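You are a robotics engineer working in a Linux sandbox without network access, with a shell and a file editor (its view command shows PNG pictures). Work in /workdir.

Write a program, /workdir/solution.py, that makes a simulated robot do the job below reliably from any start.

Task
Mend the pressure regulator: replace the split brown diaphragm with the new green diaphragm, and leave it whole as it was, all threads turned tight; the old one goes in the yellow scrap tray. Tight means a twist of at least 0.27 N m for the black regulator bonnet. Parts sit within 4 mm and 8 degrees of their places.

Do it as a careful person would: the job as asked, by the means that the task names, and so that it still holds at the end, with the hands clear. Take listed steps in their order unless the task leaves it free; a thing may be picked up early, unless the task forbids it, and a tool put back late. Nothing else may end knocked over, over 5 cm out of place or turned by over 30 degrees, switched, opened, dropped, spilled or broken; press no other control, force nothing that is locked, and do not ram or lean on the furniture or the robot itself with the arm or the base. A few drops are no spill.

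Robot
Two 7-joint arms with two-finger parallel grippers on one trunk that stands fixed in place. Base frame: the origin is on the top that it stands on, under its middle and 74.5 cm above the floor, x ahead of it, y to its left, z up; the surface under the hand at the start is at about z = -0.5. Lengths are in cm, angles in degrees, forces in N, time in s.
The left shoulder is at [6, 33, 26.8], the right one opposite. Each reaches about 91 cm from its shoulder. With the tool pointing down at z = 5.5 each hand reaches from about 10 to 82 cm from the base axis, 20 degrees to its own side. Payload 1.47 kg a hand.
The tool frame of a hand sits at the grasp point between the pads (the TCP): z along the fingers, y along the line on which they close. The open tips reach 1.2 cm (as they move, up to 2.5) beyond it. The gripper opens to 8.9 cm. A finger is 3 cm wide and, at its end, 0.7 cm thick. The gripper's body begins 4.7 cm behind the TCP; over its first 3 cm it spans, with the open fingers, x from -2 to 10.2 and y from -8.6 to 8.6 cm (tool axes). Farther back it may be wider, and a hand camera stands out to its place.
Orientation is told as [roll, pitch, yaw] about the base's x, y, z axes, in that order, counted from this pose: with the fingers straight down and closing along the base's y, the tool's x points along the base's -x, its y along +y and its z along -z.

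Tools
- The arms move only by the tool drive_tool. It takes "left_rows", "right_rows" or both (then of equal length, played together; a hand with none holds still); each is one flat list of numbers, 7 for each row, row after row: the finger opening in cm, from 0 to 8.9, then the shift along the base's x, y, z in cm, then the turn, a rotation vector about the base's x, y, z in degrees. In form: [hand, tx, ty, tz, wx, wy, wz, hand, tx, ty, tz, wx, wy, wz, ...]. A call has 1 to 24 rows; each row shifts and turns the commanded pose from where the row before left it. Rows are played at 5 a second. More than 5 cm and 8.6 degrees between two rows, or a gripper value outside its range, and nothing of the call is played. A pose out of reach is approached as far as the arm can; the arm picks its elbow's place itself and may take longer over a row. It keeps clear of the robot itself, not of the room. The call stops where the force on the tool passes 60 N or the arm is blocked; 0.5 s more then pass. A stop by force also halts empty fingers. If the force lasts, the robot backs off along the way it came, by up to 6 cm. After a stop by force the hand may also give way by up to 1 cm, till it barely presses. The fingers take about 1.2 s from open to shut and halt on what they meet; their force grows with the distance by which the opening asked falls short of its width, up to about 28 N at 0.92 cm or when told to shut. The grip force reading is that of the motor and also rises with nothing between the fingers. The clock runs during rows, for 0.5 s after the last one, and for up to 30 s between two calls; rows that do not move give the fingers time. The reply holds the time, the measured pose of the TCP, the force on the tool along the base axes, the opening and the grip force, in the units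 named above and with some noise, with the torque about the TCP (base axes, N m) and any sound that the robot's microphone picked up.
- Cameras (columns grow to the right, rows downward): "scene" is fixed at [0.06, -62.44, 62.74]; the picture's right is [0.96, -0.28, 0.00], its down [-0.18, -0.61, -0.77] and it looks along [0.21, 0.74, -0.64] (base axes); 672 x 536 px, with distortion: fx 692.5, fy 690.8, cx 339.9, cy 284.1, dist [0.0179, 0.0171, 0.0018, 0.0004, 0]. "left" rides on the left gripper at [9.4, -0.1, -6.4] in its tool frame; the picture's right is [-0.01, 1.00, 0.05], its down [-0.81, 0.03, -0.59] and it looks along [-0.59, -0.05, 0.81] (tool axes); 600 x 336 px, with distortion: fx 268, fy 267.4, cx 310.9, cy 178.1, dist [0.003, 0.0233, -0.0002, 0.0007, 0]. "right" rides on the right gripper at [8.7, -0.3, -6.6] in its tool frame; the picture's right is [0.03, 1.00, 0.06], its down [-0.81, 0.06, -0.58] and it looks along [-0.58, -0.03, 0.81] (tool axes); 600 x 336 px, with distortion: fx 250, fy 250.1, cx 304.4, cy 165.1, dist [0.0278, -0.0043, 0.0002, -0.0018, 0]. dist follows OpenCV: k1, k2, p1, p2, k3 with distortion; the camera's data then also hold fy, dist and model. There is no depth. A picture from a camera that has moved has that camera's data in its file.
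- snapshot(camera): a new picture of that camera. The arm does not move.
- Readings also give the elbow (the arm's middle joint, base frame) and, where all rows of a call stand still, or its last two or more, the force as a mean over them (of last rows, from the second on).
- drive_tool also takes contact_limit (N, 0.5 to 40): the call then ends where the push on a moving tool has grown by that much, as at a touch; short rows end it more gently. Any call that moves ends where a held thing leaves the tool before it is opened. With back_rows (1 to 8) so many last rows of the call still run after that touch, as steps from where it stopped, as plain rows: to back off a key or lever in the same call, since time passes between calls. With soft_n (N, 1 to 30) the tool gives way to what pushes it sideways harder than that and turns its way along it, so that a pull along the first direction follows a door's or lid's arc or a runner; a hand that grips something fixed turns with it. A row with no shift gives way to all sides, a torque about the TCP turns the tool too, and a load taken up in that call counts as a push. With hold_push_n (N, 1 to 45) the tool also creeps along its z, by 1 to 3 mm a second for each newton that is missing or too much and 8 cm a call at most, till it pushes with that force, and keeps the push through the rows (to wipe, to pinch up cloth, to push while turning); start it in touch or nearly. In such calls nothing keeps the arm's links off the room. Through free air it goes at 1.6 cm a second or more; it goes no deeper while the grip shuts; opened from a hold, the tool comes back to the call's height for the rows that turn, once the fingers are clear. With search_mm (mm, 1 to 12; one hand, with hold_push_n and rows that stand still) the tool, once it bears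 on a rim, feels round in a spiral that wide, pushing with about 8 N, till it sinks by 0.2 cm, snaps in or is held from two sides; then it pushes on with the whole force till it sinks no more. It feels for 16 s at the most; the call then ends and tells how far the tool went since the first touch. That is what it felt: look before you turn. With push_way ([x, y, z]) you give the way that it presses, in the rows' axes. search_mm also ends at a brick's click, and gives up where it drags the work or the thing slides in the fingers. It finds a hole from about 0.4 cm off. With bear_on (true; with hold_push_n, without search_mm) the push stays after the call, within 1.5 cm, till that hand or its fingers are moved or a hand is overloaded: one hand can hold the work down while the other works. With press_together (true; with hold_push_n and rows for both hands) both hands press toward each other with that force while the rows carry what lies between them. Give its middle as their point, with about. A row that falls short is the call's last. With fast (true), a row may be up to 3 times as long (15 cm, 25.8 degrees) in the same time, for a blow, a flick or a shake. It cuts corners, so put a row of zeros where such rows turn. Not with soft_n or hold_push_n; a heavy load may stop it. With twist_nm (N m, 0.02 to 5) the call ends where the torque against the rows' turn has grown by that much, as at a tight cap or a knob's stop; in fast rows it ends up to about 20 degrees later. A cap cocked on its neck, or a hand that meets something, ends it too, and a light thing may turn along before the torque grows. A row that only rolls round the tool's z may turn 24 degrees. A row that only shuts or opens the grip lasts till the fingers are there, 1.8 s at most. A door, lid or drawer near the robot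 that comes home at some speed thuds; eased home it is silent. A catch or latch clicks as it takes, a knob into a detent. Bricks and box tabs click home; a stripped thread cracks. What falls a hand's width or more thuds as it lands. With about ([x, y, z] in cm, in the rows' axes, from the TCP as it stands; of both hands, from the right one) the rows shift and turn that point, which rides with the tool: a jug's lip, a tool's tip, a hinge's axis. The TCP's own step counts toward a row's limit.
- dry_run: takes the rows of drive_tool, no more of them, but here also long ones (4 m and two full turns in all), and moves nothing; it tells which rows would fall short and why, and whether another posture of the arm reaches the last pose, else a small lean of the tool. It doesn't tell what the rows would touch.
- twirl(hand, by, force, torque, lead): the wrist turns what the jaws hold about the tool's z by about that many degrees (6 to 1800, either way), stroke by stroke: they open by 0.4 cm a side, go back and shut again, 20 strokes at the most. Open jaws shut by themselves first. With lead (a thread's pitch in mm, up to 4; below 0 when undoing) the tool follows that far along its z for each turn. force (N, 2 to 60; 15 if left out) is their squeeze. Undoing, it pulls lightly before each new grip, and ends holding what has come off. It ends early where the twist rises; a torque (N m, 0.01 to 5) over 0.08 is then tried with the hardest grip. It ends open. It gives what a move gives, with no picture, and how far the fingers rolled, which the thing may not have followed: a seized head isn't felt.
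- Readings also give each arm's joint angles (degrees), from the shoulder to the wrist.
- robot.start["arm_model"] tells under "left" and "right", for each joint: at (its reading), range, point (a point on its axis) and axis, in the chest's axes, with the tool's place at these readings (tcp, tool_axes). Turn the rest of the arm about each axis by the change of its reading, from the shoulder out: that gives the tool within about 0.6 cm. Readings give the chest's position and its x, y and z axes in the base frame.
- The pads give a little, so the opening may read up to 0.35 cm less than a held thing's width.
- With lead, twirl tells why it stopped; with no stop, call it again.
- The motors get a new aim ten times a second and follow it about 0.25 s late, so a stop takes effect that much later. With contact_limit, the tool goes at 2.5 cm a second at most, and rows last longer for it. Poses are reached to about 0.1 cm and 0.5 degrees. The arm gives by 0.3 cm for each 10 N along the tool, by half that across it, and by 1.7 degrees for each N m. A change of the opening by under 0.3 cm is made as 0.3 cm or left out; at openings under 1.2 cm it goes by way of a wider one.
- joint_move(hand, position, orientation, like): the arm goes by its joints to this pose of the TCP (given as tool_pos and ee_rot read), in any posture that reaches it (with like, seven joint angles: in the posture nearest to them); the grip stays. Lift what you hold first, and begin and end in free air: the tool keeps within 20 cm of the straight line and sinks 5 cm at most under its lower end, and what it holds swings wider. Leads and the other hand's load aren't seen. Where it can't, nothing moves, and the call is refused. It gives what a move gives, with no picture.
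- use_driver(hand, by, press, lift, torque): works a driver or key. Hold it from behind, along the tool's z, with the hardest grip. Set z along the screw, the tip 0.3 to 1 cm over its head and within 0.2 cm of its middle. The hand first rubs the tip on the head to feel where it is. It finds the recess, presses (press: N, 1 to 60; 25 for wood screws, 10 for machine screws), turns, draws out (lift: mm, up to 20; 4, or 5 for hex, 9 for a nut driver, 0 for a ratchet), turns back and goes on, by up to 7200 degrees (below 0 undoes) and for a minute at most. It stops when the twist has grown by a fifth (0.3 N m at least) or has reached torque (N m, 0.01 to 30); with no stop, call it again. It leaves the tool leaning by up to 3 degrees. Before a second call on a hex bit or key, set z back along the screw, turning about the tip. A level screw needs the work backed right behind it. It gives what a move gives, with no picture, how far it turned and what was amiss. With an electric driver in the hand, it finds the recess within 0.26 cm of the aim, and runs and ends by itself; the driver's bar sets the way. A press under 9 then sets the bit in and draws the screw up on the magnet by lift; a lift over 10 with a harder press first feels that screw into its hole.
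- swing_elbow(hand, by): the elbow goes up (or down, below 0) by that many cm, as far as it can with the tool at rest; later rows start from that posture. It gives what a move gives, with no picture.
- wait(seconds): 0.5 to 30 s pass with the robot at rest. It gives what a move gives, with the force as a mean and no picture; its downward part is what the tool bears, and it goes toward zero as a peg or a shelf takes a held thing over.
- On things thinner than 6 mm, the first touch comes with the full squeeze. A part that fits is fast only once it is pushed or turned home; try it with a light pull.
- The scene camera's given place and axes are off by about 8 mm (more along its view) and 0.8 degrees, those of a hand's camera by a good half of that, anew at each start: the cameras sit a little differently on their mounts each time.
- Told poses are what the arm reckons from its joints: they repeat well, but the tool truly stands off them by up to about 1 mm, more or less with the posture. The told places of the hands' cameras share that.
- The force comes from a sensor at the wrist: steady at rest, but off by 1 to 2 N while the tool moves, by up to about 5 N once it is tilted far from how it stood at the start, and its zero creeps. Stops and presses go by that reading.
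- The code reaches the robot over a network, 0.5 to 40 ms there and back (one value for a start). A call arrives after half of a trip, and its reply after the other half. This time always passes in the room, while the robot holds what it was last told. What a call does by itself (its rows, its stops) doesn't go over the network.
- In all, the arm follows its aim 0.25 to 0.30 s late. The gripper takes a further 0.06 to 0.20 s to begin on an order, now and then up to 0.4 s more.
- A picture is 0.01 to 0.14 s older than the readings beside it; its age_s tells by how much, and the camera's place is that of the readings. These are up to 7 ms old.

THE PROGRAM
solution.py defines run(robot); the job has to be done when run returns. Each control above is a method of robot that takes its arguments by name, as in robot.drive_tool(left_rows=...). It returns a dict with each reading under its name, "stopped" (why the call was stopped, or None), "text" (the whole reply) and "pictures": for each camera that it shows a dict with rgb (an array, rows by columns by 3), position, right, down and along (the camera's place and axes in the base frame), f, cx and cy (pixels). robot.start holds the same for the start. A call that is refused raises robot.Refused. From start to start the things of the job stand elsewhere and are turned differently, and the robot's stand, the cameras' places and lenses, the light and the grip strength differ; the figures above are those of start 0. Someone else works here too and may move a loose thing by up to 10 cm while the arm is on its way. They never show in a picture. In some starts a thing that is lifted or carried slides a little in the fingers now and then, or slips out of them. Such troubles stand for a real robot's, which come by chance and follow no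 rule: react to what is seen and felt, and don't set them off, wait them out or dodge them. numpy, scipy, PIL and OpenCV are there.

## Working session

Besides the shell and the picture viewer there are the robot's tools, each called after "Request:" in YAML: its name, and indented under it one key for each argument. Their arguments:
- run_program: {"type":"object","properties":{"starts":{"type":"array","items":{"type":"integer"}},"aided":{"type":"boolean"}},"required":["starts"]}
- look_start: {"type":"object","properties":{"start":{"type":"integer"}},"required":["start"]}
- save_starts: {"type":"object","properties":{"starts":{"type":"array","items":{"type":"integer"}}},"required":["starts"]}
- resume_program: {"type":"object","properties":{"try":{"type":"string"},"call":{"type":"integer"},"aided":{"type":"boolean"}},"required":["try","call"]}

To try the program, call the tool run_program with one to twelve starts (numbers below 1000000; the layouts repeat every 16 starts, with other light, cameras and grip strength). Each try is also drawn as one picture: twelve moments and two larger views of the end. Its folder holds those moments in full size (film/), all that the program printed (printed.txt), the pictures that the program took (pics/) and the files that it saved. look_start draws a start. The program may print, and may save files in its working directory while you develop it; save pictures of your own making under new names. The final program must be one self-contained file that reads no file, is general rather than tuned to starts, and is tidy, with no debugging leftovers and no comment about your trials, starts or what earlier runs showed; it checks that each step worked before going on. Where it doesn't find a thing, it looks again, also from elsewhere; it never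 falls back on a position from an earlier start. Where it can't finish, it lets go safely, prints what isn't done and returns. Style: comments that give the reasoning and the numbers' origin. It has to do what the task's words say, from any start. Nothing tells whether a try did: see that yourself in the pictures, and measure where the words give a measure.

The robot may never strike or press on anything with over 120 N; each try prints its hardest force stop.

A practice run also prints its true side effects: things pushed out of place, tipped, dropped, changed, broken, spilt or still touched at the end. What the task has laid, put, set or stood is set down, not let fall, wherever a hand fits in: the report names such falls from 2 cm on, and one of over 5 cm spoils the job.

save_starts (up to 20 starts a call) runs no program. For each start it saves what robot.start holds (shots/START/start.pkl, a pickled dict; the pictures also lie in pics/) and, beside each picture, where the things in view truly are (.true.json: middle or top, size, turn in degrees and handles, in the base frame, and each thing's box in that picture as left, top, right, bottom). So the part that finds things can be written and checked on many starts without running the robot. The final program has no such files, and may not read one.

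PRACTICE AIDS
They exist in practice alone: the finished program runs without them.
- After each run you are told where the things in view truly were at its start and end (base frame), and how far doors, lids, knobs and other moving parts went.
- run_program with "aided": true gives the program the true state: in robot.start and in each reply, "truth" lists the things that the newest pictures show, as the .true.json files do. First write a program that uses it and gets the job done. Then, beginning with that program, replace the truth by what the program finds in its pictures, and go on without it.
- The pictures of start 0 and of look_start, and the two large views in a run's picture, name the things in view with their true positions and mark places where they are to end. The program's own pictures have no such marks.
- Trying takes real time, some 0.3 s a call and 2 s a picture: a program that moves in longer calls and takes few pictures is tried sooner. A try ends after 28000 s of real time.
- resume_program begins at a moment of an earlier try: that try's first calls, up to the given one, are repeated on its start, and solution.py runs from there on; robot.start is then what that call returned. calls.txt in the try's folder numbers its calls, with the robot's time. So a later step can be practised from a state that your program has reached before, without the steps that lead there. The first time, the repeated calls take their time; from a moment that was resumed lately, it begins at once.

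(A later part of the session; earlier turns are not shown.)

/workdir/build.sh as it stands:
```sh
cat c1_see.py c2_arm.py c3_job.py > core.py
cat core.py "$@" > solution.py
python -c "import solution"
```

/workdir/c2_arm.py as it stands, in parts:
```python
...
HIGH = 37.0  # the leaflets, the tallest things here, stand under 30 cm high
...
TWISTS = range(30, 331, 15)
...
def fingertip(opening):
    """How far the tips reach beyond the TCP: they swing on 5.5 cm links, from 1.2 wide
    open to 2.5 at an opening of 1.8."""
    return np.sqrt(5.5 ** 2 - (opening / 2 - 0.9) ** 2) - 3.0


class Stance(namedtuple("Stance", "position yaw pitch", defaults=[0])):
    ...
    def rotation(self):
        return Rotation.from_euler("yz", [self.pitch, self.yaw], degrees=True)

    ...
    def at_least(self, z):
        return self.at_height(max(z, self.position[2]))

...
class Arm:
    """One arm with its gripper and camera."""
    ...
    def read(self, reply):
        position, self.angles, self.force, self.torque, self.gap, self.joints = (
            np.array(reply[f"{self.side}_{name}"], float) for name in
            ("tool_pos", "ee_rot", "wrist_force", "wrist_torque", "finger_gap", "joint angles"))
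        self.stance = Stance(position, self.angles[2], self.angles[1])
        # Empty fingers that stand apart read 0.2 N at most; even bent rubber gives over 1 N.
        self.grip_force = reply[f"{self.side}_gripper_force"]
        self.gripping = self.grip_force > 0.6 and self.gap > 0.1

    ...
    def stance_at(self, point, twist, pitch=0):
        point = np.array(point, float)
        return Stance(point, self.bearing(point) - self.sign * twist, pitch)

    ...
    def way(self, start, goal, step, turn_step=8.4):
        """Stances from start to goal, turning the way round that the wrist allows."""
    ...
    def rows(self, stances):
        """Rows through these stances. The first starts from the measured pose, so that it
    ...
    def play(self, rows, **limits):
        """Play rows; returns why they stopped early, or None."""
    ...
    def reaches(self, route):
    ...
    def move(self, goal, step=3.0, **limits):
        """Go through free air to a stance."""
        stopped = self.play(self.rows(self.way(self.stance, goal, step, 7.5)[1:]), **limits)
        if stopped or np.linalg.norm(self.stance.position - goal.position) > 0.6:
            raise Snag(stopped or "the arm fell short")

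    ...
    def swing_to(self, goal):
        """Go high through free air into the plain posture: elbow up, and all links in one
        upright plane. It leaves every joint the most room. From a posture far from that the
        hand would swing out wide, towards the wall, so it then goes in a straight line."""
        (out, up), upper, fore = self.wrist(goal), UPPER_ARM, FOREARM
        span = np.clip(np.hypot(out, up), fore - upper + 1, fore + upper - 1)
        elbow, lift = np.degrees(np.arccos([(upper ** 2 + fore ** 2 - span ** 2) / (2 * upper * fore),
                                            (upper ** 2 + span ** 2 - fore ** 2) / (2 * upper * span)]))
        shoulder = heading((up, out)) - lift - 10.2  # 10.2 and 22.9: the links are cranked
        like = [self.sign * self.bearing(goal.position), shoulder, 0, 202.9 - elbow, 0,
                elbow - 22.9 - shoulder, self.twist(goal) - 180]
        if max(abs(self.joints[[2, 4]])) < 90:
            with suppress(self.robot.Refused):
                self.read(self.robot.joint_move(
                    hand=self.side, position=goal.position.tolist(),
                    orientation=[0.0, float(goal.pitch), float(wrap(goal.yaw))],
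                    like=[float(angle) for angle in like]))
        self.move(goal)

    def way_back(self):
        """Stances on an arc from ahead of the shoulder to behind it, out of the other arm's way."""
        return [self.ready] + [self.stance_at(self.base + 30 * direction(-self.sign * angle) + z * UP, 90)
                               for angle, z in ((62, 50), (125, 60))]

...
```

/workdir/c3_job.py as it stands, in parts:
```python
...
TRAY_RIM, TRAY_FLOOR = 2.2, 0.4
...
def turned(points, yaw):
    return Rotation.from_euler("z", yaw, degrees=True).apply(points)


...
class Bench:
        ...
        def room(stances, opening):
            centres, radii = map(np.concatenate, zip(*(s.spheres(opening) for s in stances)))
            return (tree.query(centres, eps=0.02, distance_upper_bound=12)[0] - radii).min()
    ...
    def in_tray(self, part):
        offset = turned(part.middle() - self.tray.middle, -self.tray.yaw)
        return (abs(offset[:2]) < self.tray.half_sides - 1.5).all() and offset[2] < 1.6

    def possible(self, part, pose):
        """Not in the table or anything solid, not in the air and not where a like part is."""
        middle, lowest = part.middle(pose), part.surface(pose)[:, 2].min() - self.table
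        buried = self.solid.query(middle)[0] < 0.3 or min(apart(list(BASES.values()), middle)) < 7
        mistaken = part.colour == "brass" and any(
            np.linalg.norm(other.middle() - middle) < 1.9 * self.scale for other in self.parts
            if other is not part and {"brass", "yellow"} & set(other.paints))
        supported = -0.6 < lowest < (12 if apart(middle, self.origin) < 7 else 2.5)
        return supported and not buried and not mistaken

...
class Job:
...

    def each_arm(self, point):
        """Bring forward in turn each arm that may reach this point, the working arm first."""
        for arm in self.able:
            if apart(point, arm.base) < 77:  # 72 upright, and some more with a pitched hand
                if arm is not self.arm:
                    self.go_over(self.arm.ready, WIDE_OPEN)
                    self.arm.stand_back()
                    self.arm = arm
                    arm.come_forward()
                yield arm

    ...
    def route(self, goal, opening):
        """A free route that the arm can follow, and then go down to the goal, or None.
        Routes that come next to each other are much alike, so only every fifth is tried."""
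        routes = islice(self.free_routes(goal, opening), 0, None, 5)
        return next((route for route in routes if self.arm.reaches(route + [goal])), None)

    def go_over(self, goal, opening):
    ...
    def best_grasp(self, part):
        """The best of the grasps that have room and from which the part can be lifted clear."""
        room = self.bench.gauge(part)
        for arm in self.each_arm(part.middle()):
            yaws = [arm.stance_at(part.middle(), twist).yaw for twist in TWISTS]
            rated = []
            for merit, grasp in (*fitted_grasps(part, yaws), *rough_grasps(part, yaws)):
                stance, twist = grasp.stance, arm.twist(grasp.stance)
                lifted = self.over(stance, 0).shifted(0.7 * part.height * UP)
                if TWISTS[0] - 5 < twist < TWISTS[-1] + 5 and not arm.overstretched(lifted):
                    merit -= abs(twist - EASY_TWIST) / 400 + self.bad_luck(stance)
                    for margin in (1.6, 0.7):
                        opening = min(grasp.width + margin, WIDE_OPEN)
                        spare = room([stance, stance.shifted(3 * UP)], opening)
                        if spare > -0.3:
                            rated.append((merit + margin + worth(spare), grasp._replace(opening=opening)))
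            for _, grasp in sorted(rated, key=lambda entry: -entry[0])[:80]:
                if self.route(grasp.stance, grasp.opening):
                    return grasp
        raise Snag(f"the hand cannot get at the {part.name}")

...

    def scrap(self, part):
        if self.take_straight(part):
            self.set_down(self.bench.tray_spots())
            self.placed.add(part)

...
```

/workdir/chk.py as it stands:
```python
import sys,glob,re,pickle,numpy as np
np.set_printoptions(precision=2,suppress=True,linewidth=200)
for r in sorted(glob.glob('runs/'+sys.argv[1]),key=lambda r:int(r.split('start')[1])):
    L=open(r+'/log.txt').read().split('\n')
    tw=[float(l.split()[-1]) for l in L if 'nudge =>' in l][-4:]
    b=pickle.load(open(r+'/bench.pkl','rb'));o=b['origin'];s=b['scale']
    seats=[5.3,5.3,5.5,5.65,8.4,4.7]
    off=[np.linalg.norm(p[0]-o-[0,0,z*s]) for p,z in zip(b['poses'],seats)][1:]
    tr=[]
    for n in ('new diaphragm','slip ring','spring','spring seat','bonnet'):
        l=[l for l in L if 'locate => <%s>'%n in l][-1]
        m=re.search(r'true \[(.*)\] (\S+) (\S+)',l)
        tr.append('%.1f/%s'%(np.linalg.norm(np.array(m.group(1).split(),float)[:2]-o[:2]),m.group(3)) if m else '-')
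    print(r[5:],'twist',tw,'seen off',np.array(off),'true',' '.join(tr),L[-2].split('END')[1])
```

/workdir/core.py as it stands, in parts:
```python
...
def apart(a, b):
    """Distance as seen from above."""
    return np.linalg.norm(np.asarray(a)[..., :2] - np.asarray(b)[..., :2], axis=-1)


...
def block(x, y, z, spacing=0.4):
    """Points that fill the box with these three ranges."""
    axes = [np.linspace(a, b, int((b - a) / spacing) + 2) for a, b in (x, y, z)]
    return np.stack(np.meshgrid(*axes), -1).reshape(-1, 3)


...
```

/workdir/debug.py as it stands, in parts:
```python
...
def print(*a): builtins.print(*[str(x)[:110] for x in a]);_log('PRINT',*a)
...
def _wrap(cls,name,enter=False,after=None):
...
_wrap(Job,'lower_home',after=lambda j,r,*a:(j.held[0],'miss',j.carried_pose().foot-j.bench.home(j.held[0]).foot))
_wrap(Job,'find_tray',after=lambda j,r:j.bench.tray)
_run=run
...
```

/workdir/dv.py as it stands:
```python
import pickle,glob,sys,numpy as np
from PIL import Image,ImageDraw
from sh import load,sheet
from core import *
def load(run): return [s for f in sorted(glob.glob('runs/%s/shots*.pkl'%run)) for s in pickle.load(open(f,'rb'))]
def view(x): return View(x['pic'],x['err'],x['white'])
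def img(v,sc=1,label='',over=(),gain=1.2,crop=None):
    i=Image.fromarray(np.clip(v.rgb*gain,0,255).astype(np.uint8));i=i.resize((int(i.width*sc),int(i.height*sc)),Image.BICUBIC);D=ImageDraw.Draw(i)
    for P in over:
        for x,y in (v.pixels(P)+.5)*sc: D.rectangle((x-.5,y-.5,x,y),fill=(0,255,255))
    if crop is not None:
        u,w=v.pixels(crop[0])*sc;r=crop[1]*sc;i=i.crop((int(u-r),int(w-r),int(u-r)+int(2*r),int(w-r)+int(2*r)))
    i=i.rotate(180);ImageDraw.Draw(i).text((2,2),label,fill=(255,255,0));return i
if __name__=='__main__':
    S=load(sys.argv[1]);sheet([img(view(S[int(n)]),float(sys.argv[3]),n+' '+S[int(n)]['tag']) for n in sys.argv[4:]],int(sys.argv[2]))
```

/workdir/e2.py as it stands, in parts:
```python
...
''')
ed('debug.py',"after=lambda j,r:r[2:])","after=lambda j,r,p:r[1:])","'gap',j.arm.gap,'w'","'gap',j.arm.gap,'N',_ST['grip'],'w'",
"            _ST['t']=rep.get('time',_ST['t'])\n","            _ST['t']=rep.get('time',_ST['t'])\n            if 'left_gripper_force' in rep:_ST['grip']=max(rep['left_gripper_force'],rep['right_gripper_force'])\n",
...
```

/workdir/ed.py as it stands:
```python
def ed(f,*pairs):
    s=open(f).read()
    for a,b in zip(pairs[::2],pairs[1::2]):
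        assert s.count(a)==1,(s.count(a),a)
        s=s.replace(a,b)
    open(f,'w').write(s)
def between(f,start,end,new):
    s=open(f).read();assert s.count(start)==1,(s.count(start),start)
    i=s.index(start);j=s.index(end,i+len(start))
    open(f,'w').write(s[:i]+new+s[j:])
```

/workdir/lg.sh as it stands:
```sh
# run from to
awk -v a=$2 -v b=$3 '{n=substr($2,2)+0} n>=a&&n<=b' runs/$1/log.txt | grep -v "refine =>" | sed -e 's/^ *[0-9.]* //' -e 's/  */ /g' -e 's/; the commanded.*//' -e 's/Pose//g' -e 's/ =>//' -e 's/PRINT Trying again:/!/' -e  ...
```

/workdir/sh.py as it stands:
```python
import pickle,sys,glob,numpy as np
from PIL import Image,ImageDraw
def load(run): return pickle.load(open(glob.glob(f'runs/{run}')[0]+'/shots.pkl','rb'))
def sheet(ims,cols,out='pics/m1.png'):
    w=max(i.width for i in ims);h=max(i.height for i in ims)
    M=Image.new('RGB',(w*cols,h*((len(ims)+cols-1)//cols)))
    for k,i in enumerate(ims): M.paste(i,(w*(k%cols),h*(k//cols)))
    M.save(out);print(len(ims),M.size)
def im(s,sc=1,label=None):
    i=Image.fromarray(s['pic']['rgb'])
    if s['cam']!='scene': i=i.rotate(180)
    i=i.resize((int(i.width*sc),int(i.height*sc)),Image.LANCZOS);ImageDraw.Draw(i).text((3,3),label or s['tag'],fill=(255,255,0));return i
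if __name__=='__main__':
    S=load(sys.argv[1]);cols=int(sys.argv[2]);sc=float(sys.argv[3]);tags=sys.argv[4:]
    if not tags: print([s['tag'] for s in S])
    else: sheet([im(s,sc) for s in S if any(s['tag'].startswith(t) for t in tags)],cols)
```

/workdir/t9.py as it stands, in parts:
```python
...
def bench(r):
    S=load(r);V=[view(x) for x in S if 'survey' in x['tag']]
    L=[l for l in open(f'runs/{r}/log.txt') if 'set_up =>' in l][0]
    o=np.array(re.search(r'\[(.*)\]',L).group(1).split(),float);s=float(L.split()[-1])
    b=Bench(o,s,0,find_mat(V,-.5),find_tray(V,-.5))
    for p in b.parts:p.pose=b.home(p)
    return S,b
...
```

```bash
cd /workdir && python - <<'E'
from dv import *
S=load('038_start131')
print([(i,S[i]['t']) for i in range(1,len(S)) if i%50 and S[i]['T']['leaflet'] is not S[i-1]['T']['leaflet']][-14:]);print(S[0]['T']['leaflet'])
E
sh lg.sh 038_start131 454 905 170 | grep "touch\|best_grasp\|!" | cut -c1-165
```

```text
[(133, 1031.4), (134, 1052.7), (135, 1076.4), (136, 1080.0), (137, 1087.0), (138, 1090.4), (139, 1097.0), (140, 1100.3), (141, 1115.1), (142, 1267.1), (143, 1269.7), (144, 1274.7), (145, 1278.2), (146, 1282.6)]
{'name': 'regulator leaflet', 'centre': [54.3, -19.9, 12.0], 'size': [40.8, 18.7, 25.8], 'yaw': -95.0, 'tilt': 0, 'foot_top_z': [-0.8, 24.9]}
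#454 ! drop new diaphragm
#503 best_grasp (St([30.43 -6.02 2.9 ] y-13 p-15) 1.11 1.81 (0.25) ([-0.52 -0. -3.16] t15 h0) -15.00 False)
#507 ! stopped in row 15 (right hand): CONTACT
#521 best_grasp (St([30.73 -6.09 2.84] y-43 p0) 1.11 2.71 (0.25) ([ 0. 0. -3.1] t0 h0) -0.00 True)
#525 ! stopped in row 13 (right hand): CONTACT
#537 best_grasp (St([30.42 -6.02 2.88] y-13 p-15) 1.11 1.81 (0.25) ([-0.52 0. -3.16] t15 h0) -15.00 False)
#542 ! stopped in row 15 (right hand): CONTACT
#556 best_grasp (St([30.19 -5.26 2.8 ] y-58 p0) 1.11 2.71 [0.51 0.01] ([ 1. 0. -3.1] t0 h0) 0 False)
#565 touch False St([30.24 -5.2 2.79] y-58 p0) goal [30.19 -5.26 2.8 ] F [-0.2 -0.2 0.8] gap 2.67 J [ 56. 6. -7. 150. 2. 24. -75.]
#579 touch True St([27. 9. 2.22] y2 p0) goal [27. 8.96 -0.81] F [-0.2 -0.6 1.5] gap 1.12 J [ 70. 21. -6. 129. 4. 31. -122.]
#593 best_grasp (St([28.04 9.04 2.28] y-58 p0) 1.11 2.71 (0.25) ([ 0. 0. -3.1] t0 h0) -0.00 True)
#619 touch True St([ 33.29 -11.33 7.69] y-22 p-0) goal [ 33.26 -11.34 7.05] F [-0.6 -0.9 1.9] gap 1.12 J [ 54. -7. -16. 153. -4. 34. -117.]
#642 best_grasp (St([26.05 0.94 2.02] y-1 p0) 3.72 5.32 (2.78) ([ 0. 0. -2.82] t0 h0) -0.00 True)
#663 touch True St([ 33.25 -11.31 7.68] y-21 p0) goal [ 33.26 -11.34 6.98] F [-0.5 -0.5 2. ] gap 3.7 J [ 44. -7. -6. 153. -2. 34. -119.]
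#685 best_grasp (St([ 34.06 -24.98 3.35] y-44 p0) 1.94 3.54 (1.01) ([ 0. 0. -4.17] t0 h0) -0.00 True)
#705 ! drop spring
#766 best_grasp (St([ 32.38 -22.81 2.26] y220 p-24) 1.94 3.54 (1.01) ([ 1.6 -0. -2.97] t66 h-180) 66.00 False)
#776 touch False St([ 32.49 -22.81 2.26] y-140 p-24) goal [ 32.38 -22.81 2.26] F [-0.2 -0.4 0.2] gap 3.46 J [ 15. 8. 10. 146. -10. 50. -7.]
#794 touch True St([ 32.38 -31.06 2.02] y-80 p66) goal [ 32.31 -31.04 -0.81] F [ 2.3 -0.5 2.8] gap 1.88 J [ 98. -38. -134. 143. 21. 59. -150.]
#819 best_grasp (St([ 31.96 -28.94 3.35] y-21 p0) 1.94 3.54 (1.01) ([ 0. 0. -4.17] t0 h0) -0.00 True)
#845 touch True St([ 33.28 -11.31 10.07] y-22 p0) goal [ 33.26 -11.34 8.48] F [-0.7 -0.4 0.8] gap 1.88 J [ 48. -11. -10. 152. -2. 39. -118.]
#848 touch True St([ 33.33 -11.41 9.09] y-21 p0) goal [ 33.34 -11.37 8.48] F [-0.6 -0.3 1.5] gap 1.88 J [ 48. -9. -10. 152. -3. 37. -118.]
#871 best_grasp (St([22.04 -6.95 2.44] y-62 p0) 2.27 3.87 (1.86) ([ 0. 0. -3.2] t0 h0) -0.00 True)
#898 touch True St([ 33.33 -11.32 10.96] y-22 p-0) goal [ 33.26 -11.34 10.29] F [-0.5 -0.3 1.4] gap 2.21 J [ 54. -12. -16. 151. -5. 41. -116.]
```

```bash
cd /workdir && python - <<'E'
from ed import *
ed('c2_arm.py',
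'''        # Empty fingers that''','''        self.flipped = max(abs(self.joints[[2, 4]])) > 90 or self.joints[5] < 0  # shoulder or wrist
        # Empty fingers that''',
'''It leaves every joint the most room. From a posture far from that the
        hand would swing out wide, towards the wall, so it then goes in a straight line."""''',
'''It leaves every joint the most room. From a flipped posture the hand may
        swing out by 20 cm, so near the wall it then keeps its posture and goes straight."""''',
'''        if max(abs(self.joints[[2, 4]])) < 90:
''','''        if not self.flipped or max(self.stance.position[0], goal.position[0]) < 22:
''')
ed('c3_job.py',
'''        for arm in self.able:
            if apart(point, arm.base) < 77:  # 72 upright, and some more with a pitched hand
''','''        for arm in self.able:
            if apart(point, arm.base) < 77:  # 72 upright, and some more with a pitched hand
                self.unflip()
''',
'''    def each_arm(self, point):''','''    def unflip(self):
        """Reaching round things can flip the shoulder or the wrist over, which leaves their
        joints little room. That is undone high up beside the trunk, far from the wall."""
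        arm = self.arm
        for twist in sorted(TWISTS[::4], key=lambda twist: abs(twist - arm.twist(arm.stance))):
            stance = arm.stance_at((20, -10 * arm.sign, HIGH + 8), twist)
            if arm.flipped and self.route(stance, arm.opening):
                self.go_over(stance, arm.opening)
                arm.swing_to(stance)

    def each_arm(self, point):''',
'''    def possible(self, part, pose):''','''    def straddles_tray(self, stance, opening):
        """Whether a wall of the tray would come between the fingertips."""
        across = block((0, 0), (-opening / 2, opening / 2), (-fingertip(opening),) * 2)
        tips = stance.position + stance.rotation.apply(across)
        offsets = turned(tips - self.tray.middle, -self.tray.yaw)
        inside = (abs(offsets[:, :2]) < self.tray.half_sides).all(1)
        return 0 < inside.mean() < 1 and offsets[0, 2] < TRAY_RIM

    def possible(self, part, pose):''',
'''                        if spare > -0.3:
''','''                        if spare > -0.3 and not self.bench.straddles_tray(stance, opening):
''',
'''    def scrap(self, part):
''','''    def scrap(self, part):
        if self.bench.in_tray(part):  # it has fallen in, and stays so if the hand cannot get at it
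            self.placed.add(part)
''')
ed('debug.py',"_wrap(Job,'find_tray'","_wrap(Job,'unflip')\n_wrap(Job,'find_tray'")
E
cat > e7.py <<'E'


def run(robot):
    arm=Arm(robot,'right');arm.opening=float(arm.gap)+.0;print(arm.stance,arm.joints,arm.flipped)
    arm.move(arm.stance.at_least(25));arm.move(arm.stance._replace(pitch=0));print(arm.joints)
    for twist in sorted(TWISTS[::4], key=lambda twist: abs(twist - arm.twist(arm.stance))):
        stance = arm.stance_at((20, -10 * arm.sign, HIGH + 8), twist)
        if arm.flipped and arm.reaches([stance]):
            arm.move(stance);print(twist,arm.joints);arm.swing_to(stance);print(arm.joints)
E
sh build.sh e7.py
```

```text
(no output)
```

Request:
resume_program:
  try: "038_start129"
  call: 649

```text
start 129: the program ran to its end; ended at 756 s after 6 calls; force stops 0; side effects: none; picture: runs/039_start129/film.png
truly, at the start (base frame, cm): new green diaphragm middle [26.2, -14.2, -0.1], turned 40.0 degrees; black regulator bonnet middle [20.8, 14.4, 7.9], turned -86.0 degrees; red adjusting cap middle [20.8, 14.4, 11.6], turned -86.0 degrees; yellow scrap tray top [17.3, -2.1, -0.5], turned -81.0 degrees; regulator leaflet middle [44.1, 16.4, 12.8], turned -86.0 degrees
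truly, at the end (base frame, cm): new green diaphragm middle [26.2, -14.2, -0.1], turned 40.0 degrees; white slip ring middle [26.7, -0.6, 1.4], turned -110.0 degrees; yellow range spring middle [32.8, 15.0, 0.1], turned -158.0 degrees; black regulator bonnet middle [29.2, -0.8, 1.4], turned -103.0 degrees; red adjusting cap middle [32.8, -1.0, 0.7], turned -103.0 degrees; split brown diaphragm middle [23.3, -2.9, 0.8], turned 172.0 degrees; yellow scrap tray top [17.3, -2.1, -0.5], turned -81.0 degrees
Stance(position=array([30.99, -0.92,  2.57]), yaw=np.float64(-3.1), pitch=np.float64(-0.1)) [ -79.6  -16.9  134.4  141.2   24.8   29.2 -142.8] True
[ -74.5   20.1  132.   126.4  -15.6   68.  -111.6]
30 [ -71.8   41.6  154.7  109.7  -17.6  108.  -125.5]
[ 5.870e+01 -3.390e+01  0.000e+00  1.101e+02  1.000e-01  1.040e+02
 -1.500e+02]
```

Request:
resume_program:
  try: "038_start129"
  call: 1459

```text
start 129: the program ran to its end; ended at 1700 s after 8 calls; force stops 0; side effects: none; picture: runs/040_start129/film.png
truly, at the start (base frame, cm): new green diaphragm middle [26.2, -14.2, -0.1], turned 40.0 degrees; black regulator bonnet middle [20.8, 14.4, 7.9], turned -86.0 degrees; red adjusting cap middle [20.8, 14.4, 11.6], turned -86.0 degrees; yellow scrap tray top [17.3, -2.1, -0.5], turned -81.0 degrees; regulator leaflet middle [44.1, 16.4, 12.8], turned -86.0 degrees
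truly, at the end (base frame, cm): new green diaphragm middle [26.2, -14.2, -0.1], turned 40.0 degrees; white slip ring middle [23.2, 1.1, -0.4], turned -123.0 degrees; yellow range spring middle [32.8, 15.0, 0.1], turned -158.0 degrees; brass spring seat middle [25.2, -2.1, 0.1], turned -172.0 degrees; thrust bearing middle [25.2, -2.1, 0.1], turned -172.0 degrees; black regulator bonnet middle [34.6, -10.3, 1.4], turned -23.0 degrees; red adjusting cap middle [36.7, -7.2, 0.8], turned -23.0 degrees; split brown diaphragm middle [23.2, -3.0, 0.4], turned 179.0 degrees; yellow scrap tray top [17.3, -2.1, -0.5], turned -81.0 degrees; regulator leaflet middle [44.5, 16.5, 12.8], turned -85.0 degrees; yellow scrap tray middle [17.3, -2.1, 0.2], turned -81.0 degrees
Stance(position=array([27.97,  2.51,  3.81]), yaw=np.float64(-91.0), pitch=np.float64(65.8)) [ -6.1  54.1  26.9 154.1 -55.5 -55.7 -35.7] True
[ -73.8  -35.5  105.3   92.5 -144.9  -78.8  118.5]
```

```bash
cd /workdir && python - <<'E'
from ed import *
between('c3_job.py','    def unflip(self):','    def each_arm(','')
ed('c3_job.py','self.unflip()','self.arm.unflip()')
ed('c2_arm.py','''    def way_back(self):''','''    def unflip(self):
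        """Reaching round things can flip the shoulder or the wrist over, which leaves their
        joints little room. That is undone high up beside the trunk, far from the wall."""
        if self.flipped:
            self.move(self.stance.at_least(HIGH), contact_limit=10)
            place = np.array([18, -10 * self.sign, HIGH + 8])
            self.play(self.rows(self.way(self.stance, self.stance_at(place, self.twist(self.stance)), 3)))
            with suppress(Snag):
                self.swing_to(self.stance_at(place, 180))

    def way_back(self):''')
ed('debug.py',"_wrap(Job,'unflip')","_wrap(Arm,'unflip')")
E
cat > e7.py <<'E'


def run(robot):
    np.set_printoptions(precision=1,suppress=True)
    arm=Arm(robot,'right');arm.opening=float(arm.gap)+.0;print(arm.stance,arm.joints,arm.flipped)
    arm.move(arm.stance.at_least(15));r=arm.read
    def rd(rep): r(rep);print(arm.stance.position,arm.angles,arm.joints,rep['stopped'])
    arm.read=rd;arm.unflip()
E
sh build.sh e7.py
```

```text
(no output)
```

Request:
resume_program:
  try: "038_start129"
  call: 1459

```text
start 129: the program ran to its end; ended at 1715 s after 5 calls; force stops 0; side effects: none; picture: runs/041_start129/film.png
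truly, at the start (base frame, cm): new green diaphragm middle [26.2, -14.2, -0.1], turned 40.0 degrees; black regulator bonnet middle [20.8, 14.4, 7.9], turned -86.0 degrees; red adjusting cap middle [20.8, 14.4, 11.6], turned -86.0 degrees; yellow scrap tray top [17.3, -2.1, -0.5], turned -81.0 degrees; regulator leaflet middle [44.1, 16.4, 12.8], turned -86.0 degrees
truly, at the end (base frame, cm): new green diaphragm middle [26.2, -14.2, -0.1], turned 40.0 degrees; white slip ring middle [23.2, 1.1, -0.4], turned -123.0 degrees; brass spring seat middle [25.2, -2.1, 0.1], turned -172.0 degrees; thrust bearing middle [25.2, -2.1, 0.1], turned -172.0 degrees; black regulator bonnet middle [34.6, -10.3, 1.4], turned -23.0 degrees; red adjusting cap middle [36.7, -7.2, 0.8], turned -23.0 degrees; split brown diaphragm middle [23.2, -3.0, 0.4], turned 179.0 degrees; yellow scrap tray top [17.3, -2.1, -0.5], turned -81.0 degrees
Stance(position=array([28. ,  2.5,  3.8]), yaw=np.float64(-91.0), pitch=np.float64(65.8)) [ -6.1  54.1  26.9 154.1 -55.5 -55.7 -35.7] True
[27.9  2.5 37.1] [  0.4  65.8 -90.9] [-23.9 -20.4  40.2 138.5 -92.1 -71.4  62.6] None
[18.9 -9.  44.3] [ -0.3   5.4 -87.3] [  38.1  -10.2   16.5   91.  -173.6  -94.8  142.4] None
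[ 17.9 -10.   45. ] [   0.1   -0.1 -117.4] [ 60.6 -35.8   1.1 111.4   0.5 104.5  -0.9] None
[ 18. -10.  45.] [   0.1   -0.1 -117.5] [ 60.6 -35.8   1.1 111.4   0.5 104.5  -0.9] None
```

```bash
cd /workdir && sh build.sh debug.py && cp core.py bak/core_042.py && python -m pyflakes core.py 2>&1 | head
```

```text
python3.13: No module named pyflakes
```

Request:
run_program:
  starts: [139,140,141,142,143,144,145,146,147,148,149,150]
  aided: true

```text
start 139: the program ran to its end; ended at 771 s after 680 calls; force stops 0; side effects: none; picture: runs/042_start139/film.png
truly, at the start (base frame, cm): new green diaphragm middle [39.1, -25.8, 0.4], turned 118.0 degrees; black regulator bonnet middle [29.6, -29.7, 8.3], turned -94.0 degrees; red adjusting cap middle [29.6, -29.7, 12.1], turned -94.0 degrees; yellow scrap tray top [26.4, -47.8, -0.1], turned -172.0 degrees; regulator leaflet middle [53.7, -25.4, 12.9], turned -92.0 degrees; yellow scrap tray middle [26.4, -47.8, 0.6], turned -172.0 degrees; yellow hose plug middle [34.0, 24.6, 0.3], turned -94.0 degrees
truly, at the end (base frame, cm): black regulator bonnet middle [29.6, -29.7, 8.3], turned 48.0 degrees; red adjusting cap middle [29.6, -29.7, 12.1], turned 48.0 degrees; split brown diaphragm middle [26.5, -47.9, 0.7], turned -138.0 degrees; yellow scrap tray top [26.4, -47.8, -0.1], turned -172.0 degrees; regulator leaflet middle [53.7, -25.4, 12.9], turned -92.0 degrees; yellow scrap tray middle [26.4, -47.8, 0.6], turned -172.0 degrees
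The regulator is mended and the old diaphragm is in the tray.

start 140: the program ran to its end; ended at 880 s after 771 calls; force stops 0; side effects: none; picture: runs/042_start140/film.png
truly, at the start (base frame, cm): new green diaphragm middle [43.8, -24.9, 0.2], turned 60.0 degrees; black regulator bonnet middle [35.8, -23.6, 8.2], turned -89.0 degrees; red adjusting cap middle [35.8, -23.6, 12.0], turned -89.0 degrees; yellow scrap tray top [37.8, -42.5, -0.3], turned -76.0 degrees; regulator leaflet middle [59.7, -25.4, 12.7], turned -88.0 degrees; red hose plug middle [32.8, 18.7, 0.1], turned -93.0 degrees; yellow scrap tray middle [37.8, -42.5, 0.4], turned -76.0 degrees; red hose plug middle [32.9, 24.0, 0.1], turned -95.0 degrees
truly, at the end (base frame, cm): black regulator bonnet middle [35.8, -23.6, 8.2], turned 96.0 degrees; red adjusting cap middle [35.8, -23.6, 12.0], turned 96.0 degrees; split brown diaphragm middle [38.0, -42.6, 0.6], turned -124.0 degrees; yellow scrap tray top [37.9, -42.5, -0.3], turned -76.0 degrees; yellow scrap tray middle [37.9, -42.5, 0.4], turned -76.0 degrees; regulator leaflet middle [59.7, -25.4, 12.7], turned -88.0 degrees
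Trying again: stopped in row 5 (right hand): the held thing left the tool; the commanded pose is now the measu
The regulator is mended and the old diaphragm is in the tray.

start 141: the program ran to its end; ended at 1090 s after 1128 calls; force stops 0; side effects: none; picture: runs/042_start141/film.png
truly, at the start (base frame, cm): new green diaphragm middle [5.9, -16.7, 0.7], turned -144.0 degrees; black regulator bonnet middle [22.2, 15.5, 9.1], turned -85.0 degrees; red adjusting cap middle [22.2, 15.5, 13.1], turned -85.0 degrees; yellow scrap tray top [28.2, 3.1, 0.2], turned 179.0 degrees; regulator leaflet middle [39.3, 30.0, 12.7], turned -88.0 degrees; yellow scrap tray middle [28.2, 3.1, 0.8], turned 179.0 degrees
truly, at the end (base frame, cm): new green diaphragm middle [22.2, 15.4, 6.5], turned -59.0 degrees; black regulator bonnet middle [22.2, 15.5, 9.1], turned 28.0 degrees; red adjusting cap middle [22.2, 15.5, 13.1], turned 28.0 degrees; split brown diaphragm middle [28.3, 3.0, 1.0], turned -98.0 degrees; yellow scrap tray top [28.2, 3.1, 0.2], turned 179.0 degrees
The regulator is mended and the old diaphragm is in the tray.

start 142: the program ran to its end; ended at 869 s after 744 calls; force stops 0; side effects: none; picture: runs/042_start142/film.png
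truly, at the start (base frame, cm): new green diaphragm middle [43.2, -12.3, 0.6], turned 53.0 degrees; black regulator bonnet middle [22.2, 9.9, 8.5], turned -93.0 degrees; red adjusting cap middle [22.2, 9.9, 12.2], turned -93.0 degrees; yellow scrap tray top [21.9, -7.6, 0.2], turned 78.0 degrees; regulator leaflet middle [48.0, 15.3, 13.9], turned -92.0 degrees; yellow scrap tray middle [21.9, -7.6, 0.9], turned 78.0 degrees
truly, at the end (base frame, cm): black regulator bonnet middle [22.2, 9.9, 8.5], turned -69.0 degrees; red adjusting cap middle [22.2, 9.9, 12.2], turned -69.0 degrees; yellow scrap tray top [21.9, -7.6, 0.2], turned 78.0 degrees
The regulator is mended and the old diaphragm is in the tray.

start 143: the program ran to its end; ended at 882 s after 762 calls; force stops 0; side effects: none; picture: runs/042_start143/film.png
truly, at the start (base frame, cm): new green diaphragm middle [30.1, 20.5, 0.1], turned -178.0 degrees; black regulator bonnet middle [31.3, 0.2, 8.3], turned -89.0 degrees; red adjusting cap middle [31.3, 0.2, 12.2], turned -89.0 degrees; yellow scrap tray top [30.8, -23.4, -0.4], turned -47.0 degrees; regulator leaflet middle [55.3, -0.6, 12.1], turned -88.0 degrees; yellow scrap tray middle [30.8, -23.4, 0.3], turned -47.0 degrees
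truly, at the end (base frame, cm): new green diaphragm middle [31.3, 0.1, 5.8], turned 169.0 degrees; black regulator bonnet middle [31.3, 0.2, 8.3], turned 113.0 degrees; red adjusting cap middle [31.3, 0.2, 12.2], turned 113.0 degrees; split brown diaphragm middle [31.1, -23.2, 0.5], turned -120.0 degrees; yellow scrap tray top [30.9, -23.4, -0.4], turned -47.0 degrees; yellow scrap tray middle [30.9, -23.4, 0.3], turned -47.0 degrees
The regulator is mended and the old diaphragm is in the tray.

start 144: the program ran to its end; ended at 814 s after 745 calls; force stops 0; side effects: none; picture: runs/042_start144/film.png
truly, at the start (base frame, cm): new green diaphragm middle [14.7, 1.9, 0.3], turned -161.0 degrees; black regulator bonnet middle [29.2, 6.2, 7.9], turned -89.0 degrees; red adjusting cap middle [29.2, 6.2, 11.5], turned -89.0 degrees; yellow scrap tray top [27.6, -7.2, -0.1], turned -18.0 degrees; regulator leaflet middle [52.1, 1.2, 12.8], turned -86.0 degrees; yellow scrap tray middle [27.6, -7.2, 0.7], turned -18.0 degrees; red hose plug middle [31.0, 47.6, 0.2], turned -54.0 degrees; red air hose middle [20.4, 44.7, -0.1]
truly, at the end (base frame, cm): new green diaphragm middle [29.2, 6.2, 5.6], turned -117.0 degrees; black regulator bonnet middle [29.2, 6.2, 7.9], turned -93.0 degrees; red adjusting cap middle [29.2, 6.2, 11.5], turned -93.0 degrees; split brown diaphragm middle [27.7, -7.2, 0.7], turned -98.0 degrees; yellow scrap tray top [27.6, -7.2, -0.1], turned -18.0 degrees
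The regulator is mended and the old diaphragm is in the tray.

start 145: the program ran to its end; ended at 846 s after 729 calls; force stops 0; side effects: none; picture: runs/042_start145/film.png
truly, at the start (base frame, cm): new green diaphragm middle [26.2, -14.2, -0.1], turned 40.0 degrees; black regulator bonnet middle [20.8, 14.4, 7.9], turned -86.0 degrees; red adjusting cap middle [20.8, 14.4, 11.6], turned -86.0 degrees; yellow scrap tray top [17.3, -2.1, -0.5], turned -81.0 degrees; regulator leaflet middle [44.1, 16.4, 12.8], turned -86.0 degrees
truly, at the end (base frame, cm): new green diaphragm middle [20.8, 14.4, 5.4], turned 71.0 degrees; black regulator bonnet middle [20.8, 14.4, 7.9], turned 111.0 degrees; red adjusting cap middle [20.8, 14.4, 11.6], turned 111.0 degrees; split brown diaphragm middle [17.4, -2.0, 0.3], turned -60.0 degrees; yellow scrap tray top [17.3, -2.1, -0.5], turned -81.0 degrees
The regulator is mended and the old diaphragm is in the tray.

start 146: the program ran to its end; ended at 991 s after 868 calls; force stops 0; side effects: none; picture: runs/042_start146/film.png
truly, at the start (base frame, cm): new green diaphragm middle [49.8, -16.7, 0.4], turned 175.0 degrees; black regulator bonnet middle [26.3, 11.0, 8.8], turned -83.0 degrees; red adjusting cap middle [26.3, 11.0, 12.8], turned -83.0 degrees; yellow scrap tray top [12.3, 2.9, 0.0], turned 82.0 degrees; regulator leaflet middle [50.9, 9.4, 13.0], turned -83.0 degrees; red hose plug middle [26.0, 49.6, 0.3], turned -84.0 degrees; red hose plug middle [25.3, 56.4, 0.3], turned -81.0 degrees; yellow scrap tray middle [12.3, 2.9, 0.7], turned 82.0 degrees; red air hose middle [16.1, 51.8, -0.1]
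truly, at the end (base frame, cm): black regulator bonnet middle [26.3, 11.0, 8.8], turned -152.0 degrees; red adjusting cap middle [26.3, 11.0, 12.8], turned -152.0 degrees; split brown diaphragm middle [13.9, 4.3, 0.8], turned -100.0 degrees; yellow scrap tray top [12.3, 2.9, 0.0], turned 82.0 degrees
The regulator is mended and the old diaphragm is in the tray.

start 147: the program ran to its end; ended at 816 s after 713 calls; force stops 0; side effects: none; picture: runs/042_start147/film.png
truly, at the start (base frame, cm): new green diaphragm middle [13.7, -2.1, -0.1], turned -147.0 degrees; black regulator bonnet middle [33.3, -11.3, 7.7], turned -91.0 degrees; red adjusting cap middle [33.3, -11.3, 11.3], turned -91.0 degrees; yellow scrap tray top [15.2, -16.7, -0.4], turned 147.0 degrees; regulator leaflet middle [54.3, -19.9, 12.0], turned -95.0 degrees; yellow scrap tray middle [15.2, -16.7, 0.2], turned 147.0 degrees; red hose plug middle [38.5, 26.5, -0.1], turned -84.0 degrees
truly, at the end (base frame, cm): new green diaphragm middle [33.3, -11.4, 5.3], turned 146.0 degrees; black regulator bonnet middle [33.3, -11.3, 7.7], turned -74.0 degrees; red adjusting cap middle [33.3, -11.3, 11.3], turned -74.0 degrees; split brown diaphragm middle [15.3, -16.7, 0.3], turned -40.0 degrees; yellow scrap tray top [15.2, -16.6, -0.4], turned 147.0 degrees; regulator leaflet middle [54.3, -19.9, 12.0], turned -95.0 degrees
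The regulator is mended and the old diaphragm is in the tray.

start 148: the program ran to its end; ended at 815 s after 933 calls; force stops 0; side effects: none; picture: runs/042_start148/film.png
truly, at the start (base frame, cm): new green diaphragm middle [22.0, -26.3, 0.6], turned 161.0 degrees; black regulator bonnet middle [37.5, -22.9, 8.3], turned -89.0 degrees; red adjusting cap middle [37.5, -22.9, 11.9], turned -89.0 degrees; yellow scrap tray top [44.3, -41.8, 0.3], turned -75.0 degrees; yellow scrap tray middle [44.3, -41.8, 0.9], turned -75.0 degrees; red hose plug middle [36.9, 23.5, 0.6], turned -90.0 degrees; regulator leaflet middle [63.2, -31.4, 12.5], turned -88.0 degrees; red hose plug middle [36.9, 28.7, 0.6], turned -95.0 degrees; red air hose middle [27.2, 26.5, 0.3]
truly, at the end (base frame, cm): black regulator bonnet middle [37.5, -22.9, 8.3], turned -104.0 degrees; red adjusting cap middle [37.5, -22.9, 11.9], turned -104.0 degrees; split brown diaphragm middle [44.1, -41.8, 1.0], turned -120.0 degrees; yellow scrap tray top [44.3, -41.8, 0.3], turned -75.0 degrees; yellow scrap tray middle [44.3, -41.8, 0.9], turned -75.0 degrees; regulator leaflet middle [63.2, -31.4, 12.5], turned -88.0 degrees
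The regulator is mended and the old diaphragm is in the tray.

start 149: the program ran to its end; ended at 894 s after 796 calls; force stops 0; side effects: none; picture: runs/042_start149/film.png
truly, at the start (base frame, cm): black regulator bonnet middle [26.0, 17.9, 8.9], turned -86.0 degrees; red adjusting cap middle [26.0, 17.9, 12.7], turned -86.0 degrees; regulator leaflet middle [49.6, 23.9, 12.9], turned -88.0 degrees; yellow scrap tray middle [23.8, -3.7, 1.0], turned -68.0 degrees
truly, at the end (base frame, cm): new green diaphragm middle [26.0, 17.9, 6.4], turned -114.0 degrees; black regulator bonnet middle [26.0, 17.9, 8.9], turned 76.0 degrees; red adjusting cap middle [26.0, 17.9, 12.7], turned 76.0 degrees; yellow scrap tray top [23.8, -3.6, 0.4], turned -68.0 degrees
The regulator is mended and the old diaphragm is in the tray.

start 150: the program ran to its end; ended at 812 s after 720 calls; force stops 0; side effects: none; picture: runs/042_start150/film.png
truly, at the start (base frame, cm): new green diaphragm middle [52.7, -46.4, 0.0], turned -131.0 degrees; black regulator bonnet middle [37.0, -14.5, 7.7], turned -92.0 degrees; red adjusting cap middle [37.0, -14.5, 11.4], turned -92.0 degrees; yellow scrap tray top [37.0, -33.1, -0.4], turned -5.0 degrees; regulator leaflet middle [61.5, -9.5, 13.3], turned -92.0 degrees; yellow scrap tray middle [37.0, -33.1, 0.4], turned -5.0 degrees; red hose plug middle [41.8, 22.6, -0.1], turned -116.0 degrees
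truly, at the end (base frame, cm): new green diaphragm middle [37.0, -14.4, 5.4], turned -84.0 degrees; black regulator bonnet middle [37.0, -14.5, 7.7], turned 98.0 degrees; red adjusting cap middle [37.0, -14.5, 11.4], turned 98.0 degrees; split brown diaphragm middle [37.0, -33.2, 0.4], turned -123.0 degrees; yellow scrap tray top [37.0, -33.1, -0.4], turned -5.0 degrees; yellow scrap tray middle [37.0, -33.1, 0.4], turned -5.0 degrees
The regulator is mended and the old diaphragm is in the tray.
```

```bash
cd /workdir && ls && cat build.sh && python chk.py '042_*' 2>&1 | tail -40; wc -l core.py c1_see.py c2_arm.py c3_job.py
```

```text
aided1.py
bak
build.sh
c1_see.py
c2_arm.py
c3_job.py
cal.pkl
chaos.py
chk.py
core.py
cv.py
debug.py
dev.py
dv.py
e1.py
e2.py
e3.py
e4.py
e5.py
e6.py
e7.py
ed.py
ev.py
lastv.py
lay.py
lg.sh
lib0.py
lib1.py
locs.pkl
mk.py
mk2.py
mont.py
p1.py
p2.py
p3.py
p4.py
p5.py
pics
probe.py
runs
sh.py
shots
solution.py
start0
t1.py
t10.py
t11.py
t12.py
t13.py
t14.py
t15.py
t16.py
t17.py
t18.py
t19.py
t2.py
t20.py
t21.py
t22.py
t23.py
t24.py
t25.py
t26.py
t27.py
t28.py
t29.py
t3.py
t30.py
t31.py
t32.py
t33.py
t34.py
t35.py
t36.py
t37.py
t38.py
t39.py
t4.py
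t40.py
t41.py
t42.py
t43.py
t5.py
t6.py
t7.py
t8.py
t9.py
tf.py
th.py
tp.out
tp.py
tp_old.out
tv.py
v.py
vis0.py
white.pkl
cat c1_see.py c2_arm.py c3_job.py > core.py
cat core.py "$@" > solution.py
python -c "import solution"
042_start139 twist [0.25, 0.25, 0.51, 0.68] seen off [0.04 0.05 0.11 0.09 0.05] true 0.1/0 0.1/0 0.1/0 0.1/0 0.1/0  cpu 31.90 pics 83 dry 121
042_start140 twist [0.51, 0.4, 0.48, 0.62] seen off [0.09 0.09 0.04 0.05 0.04] true 0.0/0 0.1/0 0.1/0 0.1/0 0.1/0  cpu 31.54 pics 89 dry 132
042_start141 twist [0.36, 0.45, 0.5, 0.56] seen off [0.08 0.04 0.12 0.07 0.1 ] true 0.1/0 0.1/0 0.1/0 0.1/0 0.1/0  cpu 46.96 pics 96 dry 339
042_start142 twist [0.24, 0.35, 0.53, 0.79] seen off [0.07 0.09 0.09 0.05 0.07] true 0.1/0 0.2/0 0.2/0 0.1/0 0.1/0  cpu 33.69 pics 96 dry 137
042_start143 twist [0.34, 0.33, 0.49, 0.76] seen off [0.07 0.05 0.1  0.05 0.05] true 0.1/0 0.1/0 0.1/0 0.1/0 0.1/0  cpu 38.46 pics 91 dry 129
042_start144 twist [0.39, 0.4, 0.44, 0.71] seen off [0.07 0.08 0.12 0.06 0.04] true 0.1/0 0.1/0 0.1/0 0.0/0 0.1/0  cpu 32.29 pics 91 dry 129
042_start145 twist [0.43, 0.42, 0.42, 0.56] seen off [0.04 0.05 0.11 0.07 0.06] true 0.1/0 0.0/0 0.1/0 0.1/0 0.1/0  cpu 29.13 pics 91 dry 129
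042_start146 twist [0.2, 0.19, 0.27, 0.59] seen off [0.06 0.1  0.1  0.09 0.06] true 0.1/0 0.1/0 0.1/0 0.1/0 0.1/0  cpu 36.40 pics 96 dry 137
042_start147 twist [0.19, 0.36, 0.52, 0.8] seen off [0.02 0.07 0.06 0.13 0.05] true 0.1/0 0.1/0 0.1/0 0.2/0 0.1/0  cpu 29.77 pics 91 dry 129
042_start148 twist [0.33, 0.34, 0.51, 0.7] seen off [0.06 0.04 0.1  0.08 0.09] true 0.0/0 0.0/0 0.1/0 0.0/0 0.0/0  cpu 42.11 pics 88 dry 360
042_start149 twist [0.5, 0.5, 0.53, 0.6] seen off [0.06 0.05 0.07 0.07 0.05] true 0.0/0 0.1/0 0.0/0 0.1/0 0.0/0  cpu 31.60 pics 92 dry 131
042_start150 twist [0.27, 0.35, 0.34, 0.56] seen off [0.11 0.13 0.09 0.05 0.03] true 0.0/0 0.1/0 0.1/0 0.1/0 0.0/0  cpu 31.62 pics 91 dry 129
  1738 core.py
   499 c1_see.py
   244 c2_arm.py
   995 c3_job.py
  3476 total
```

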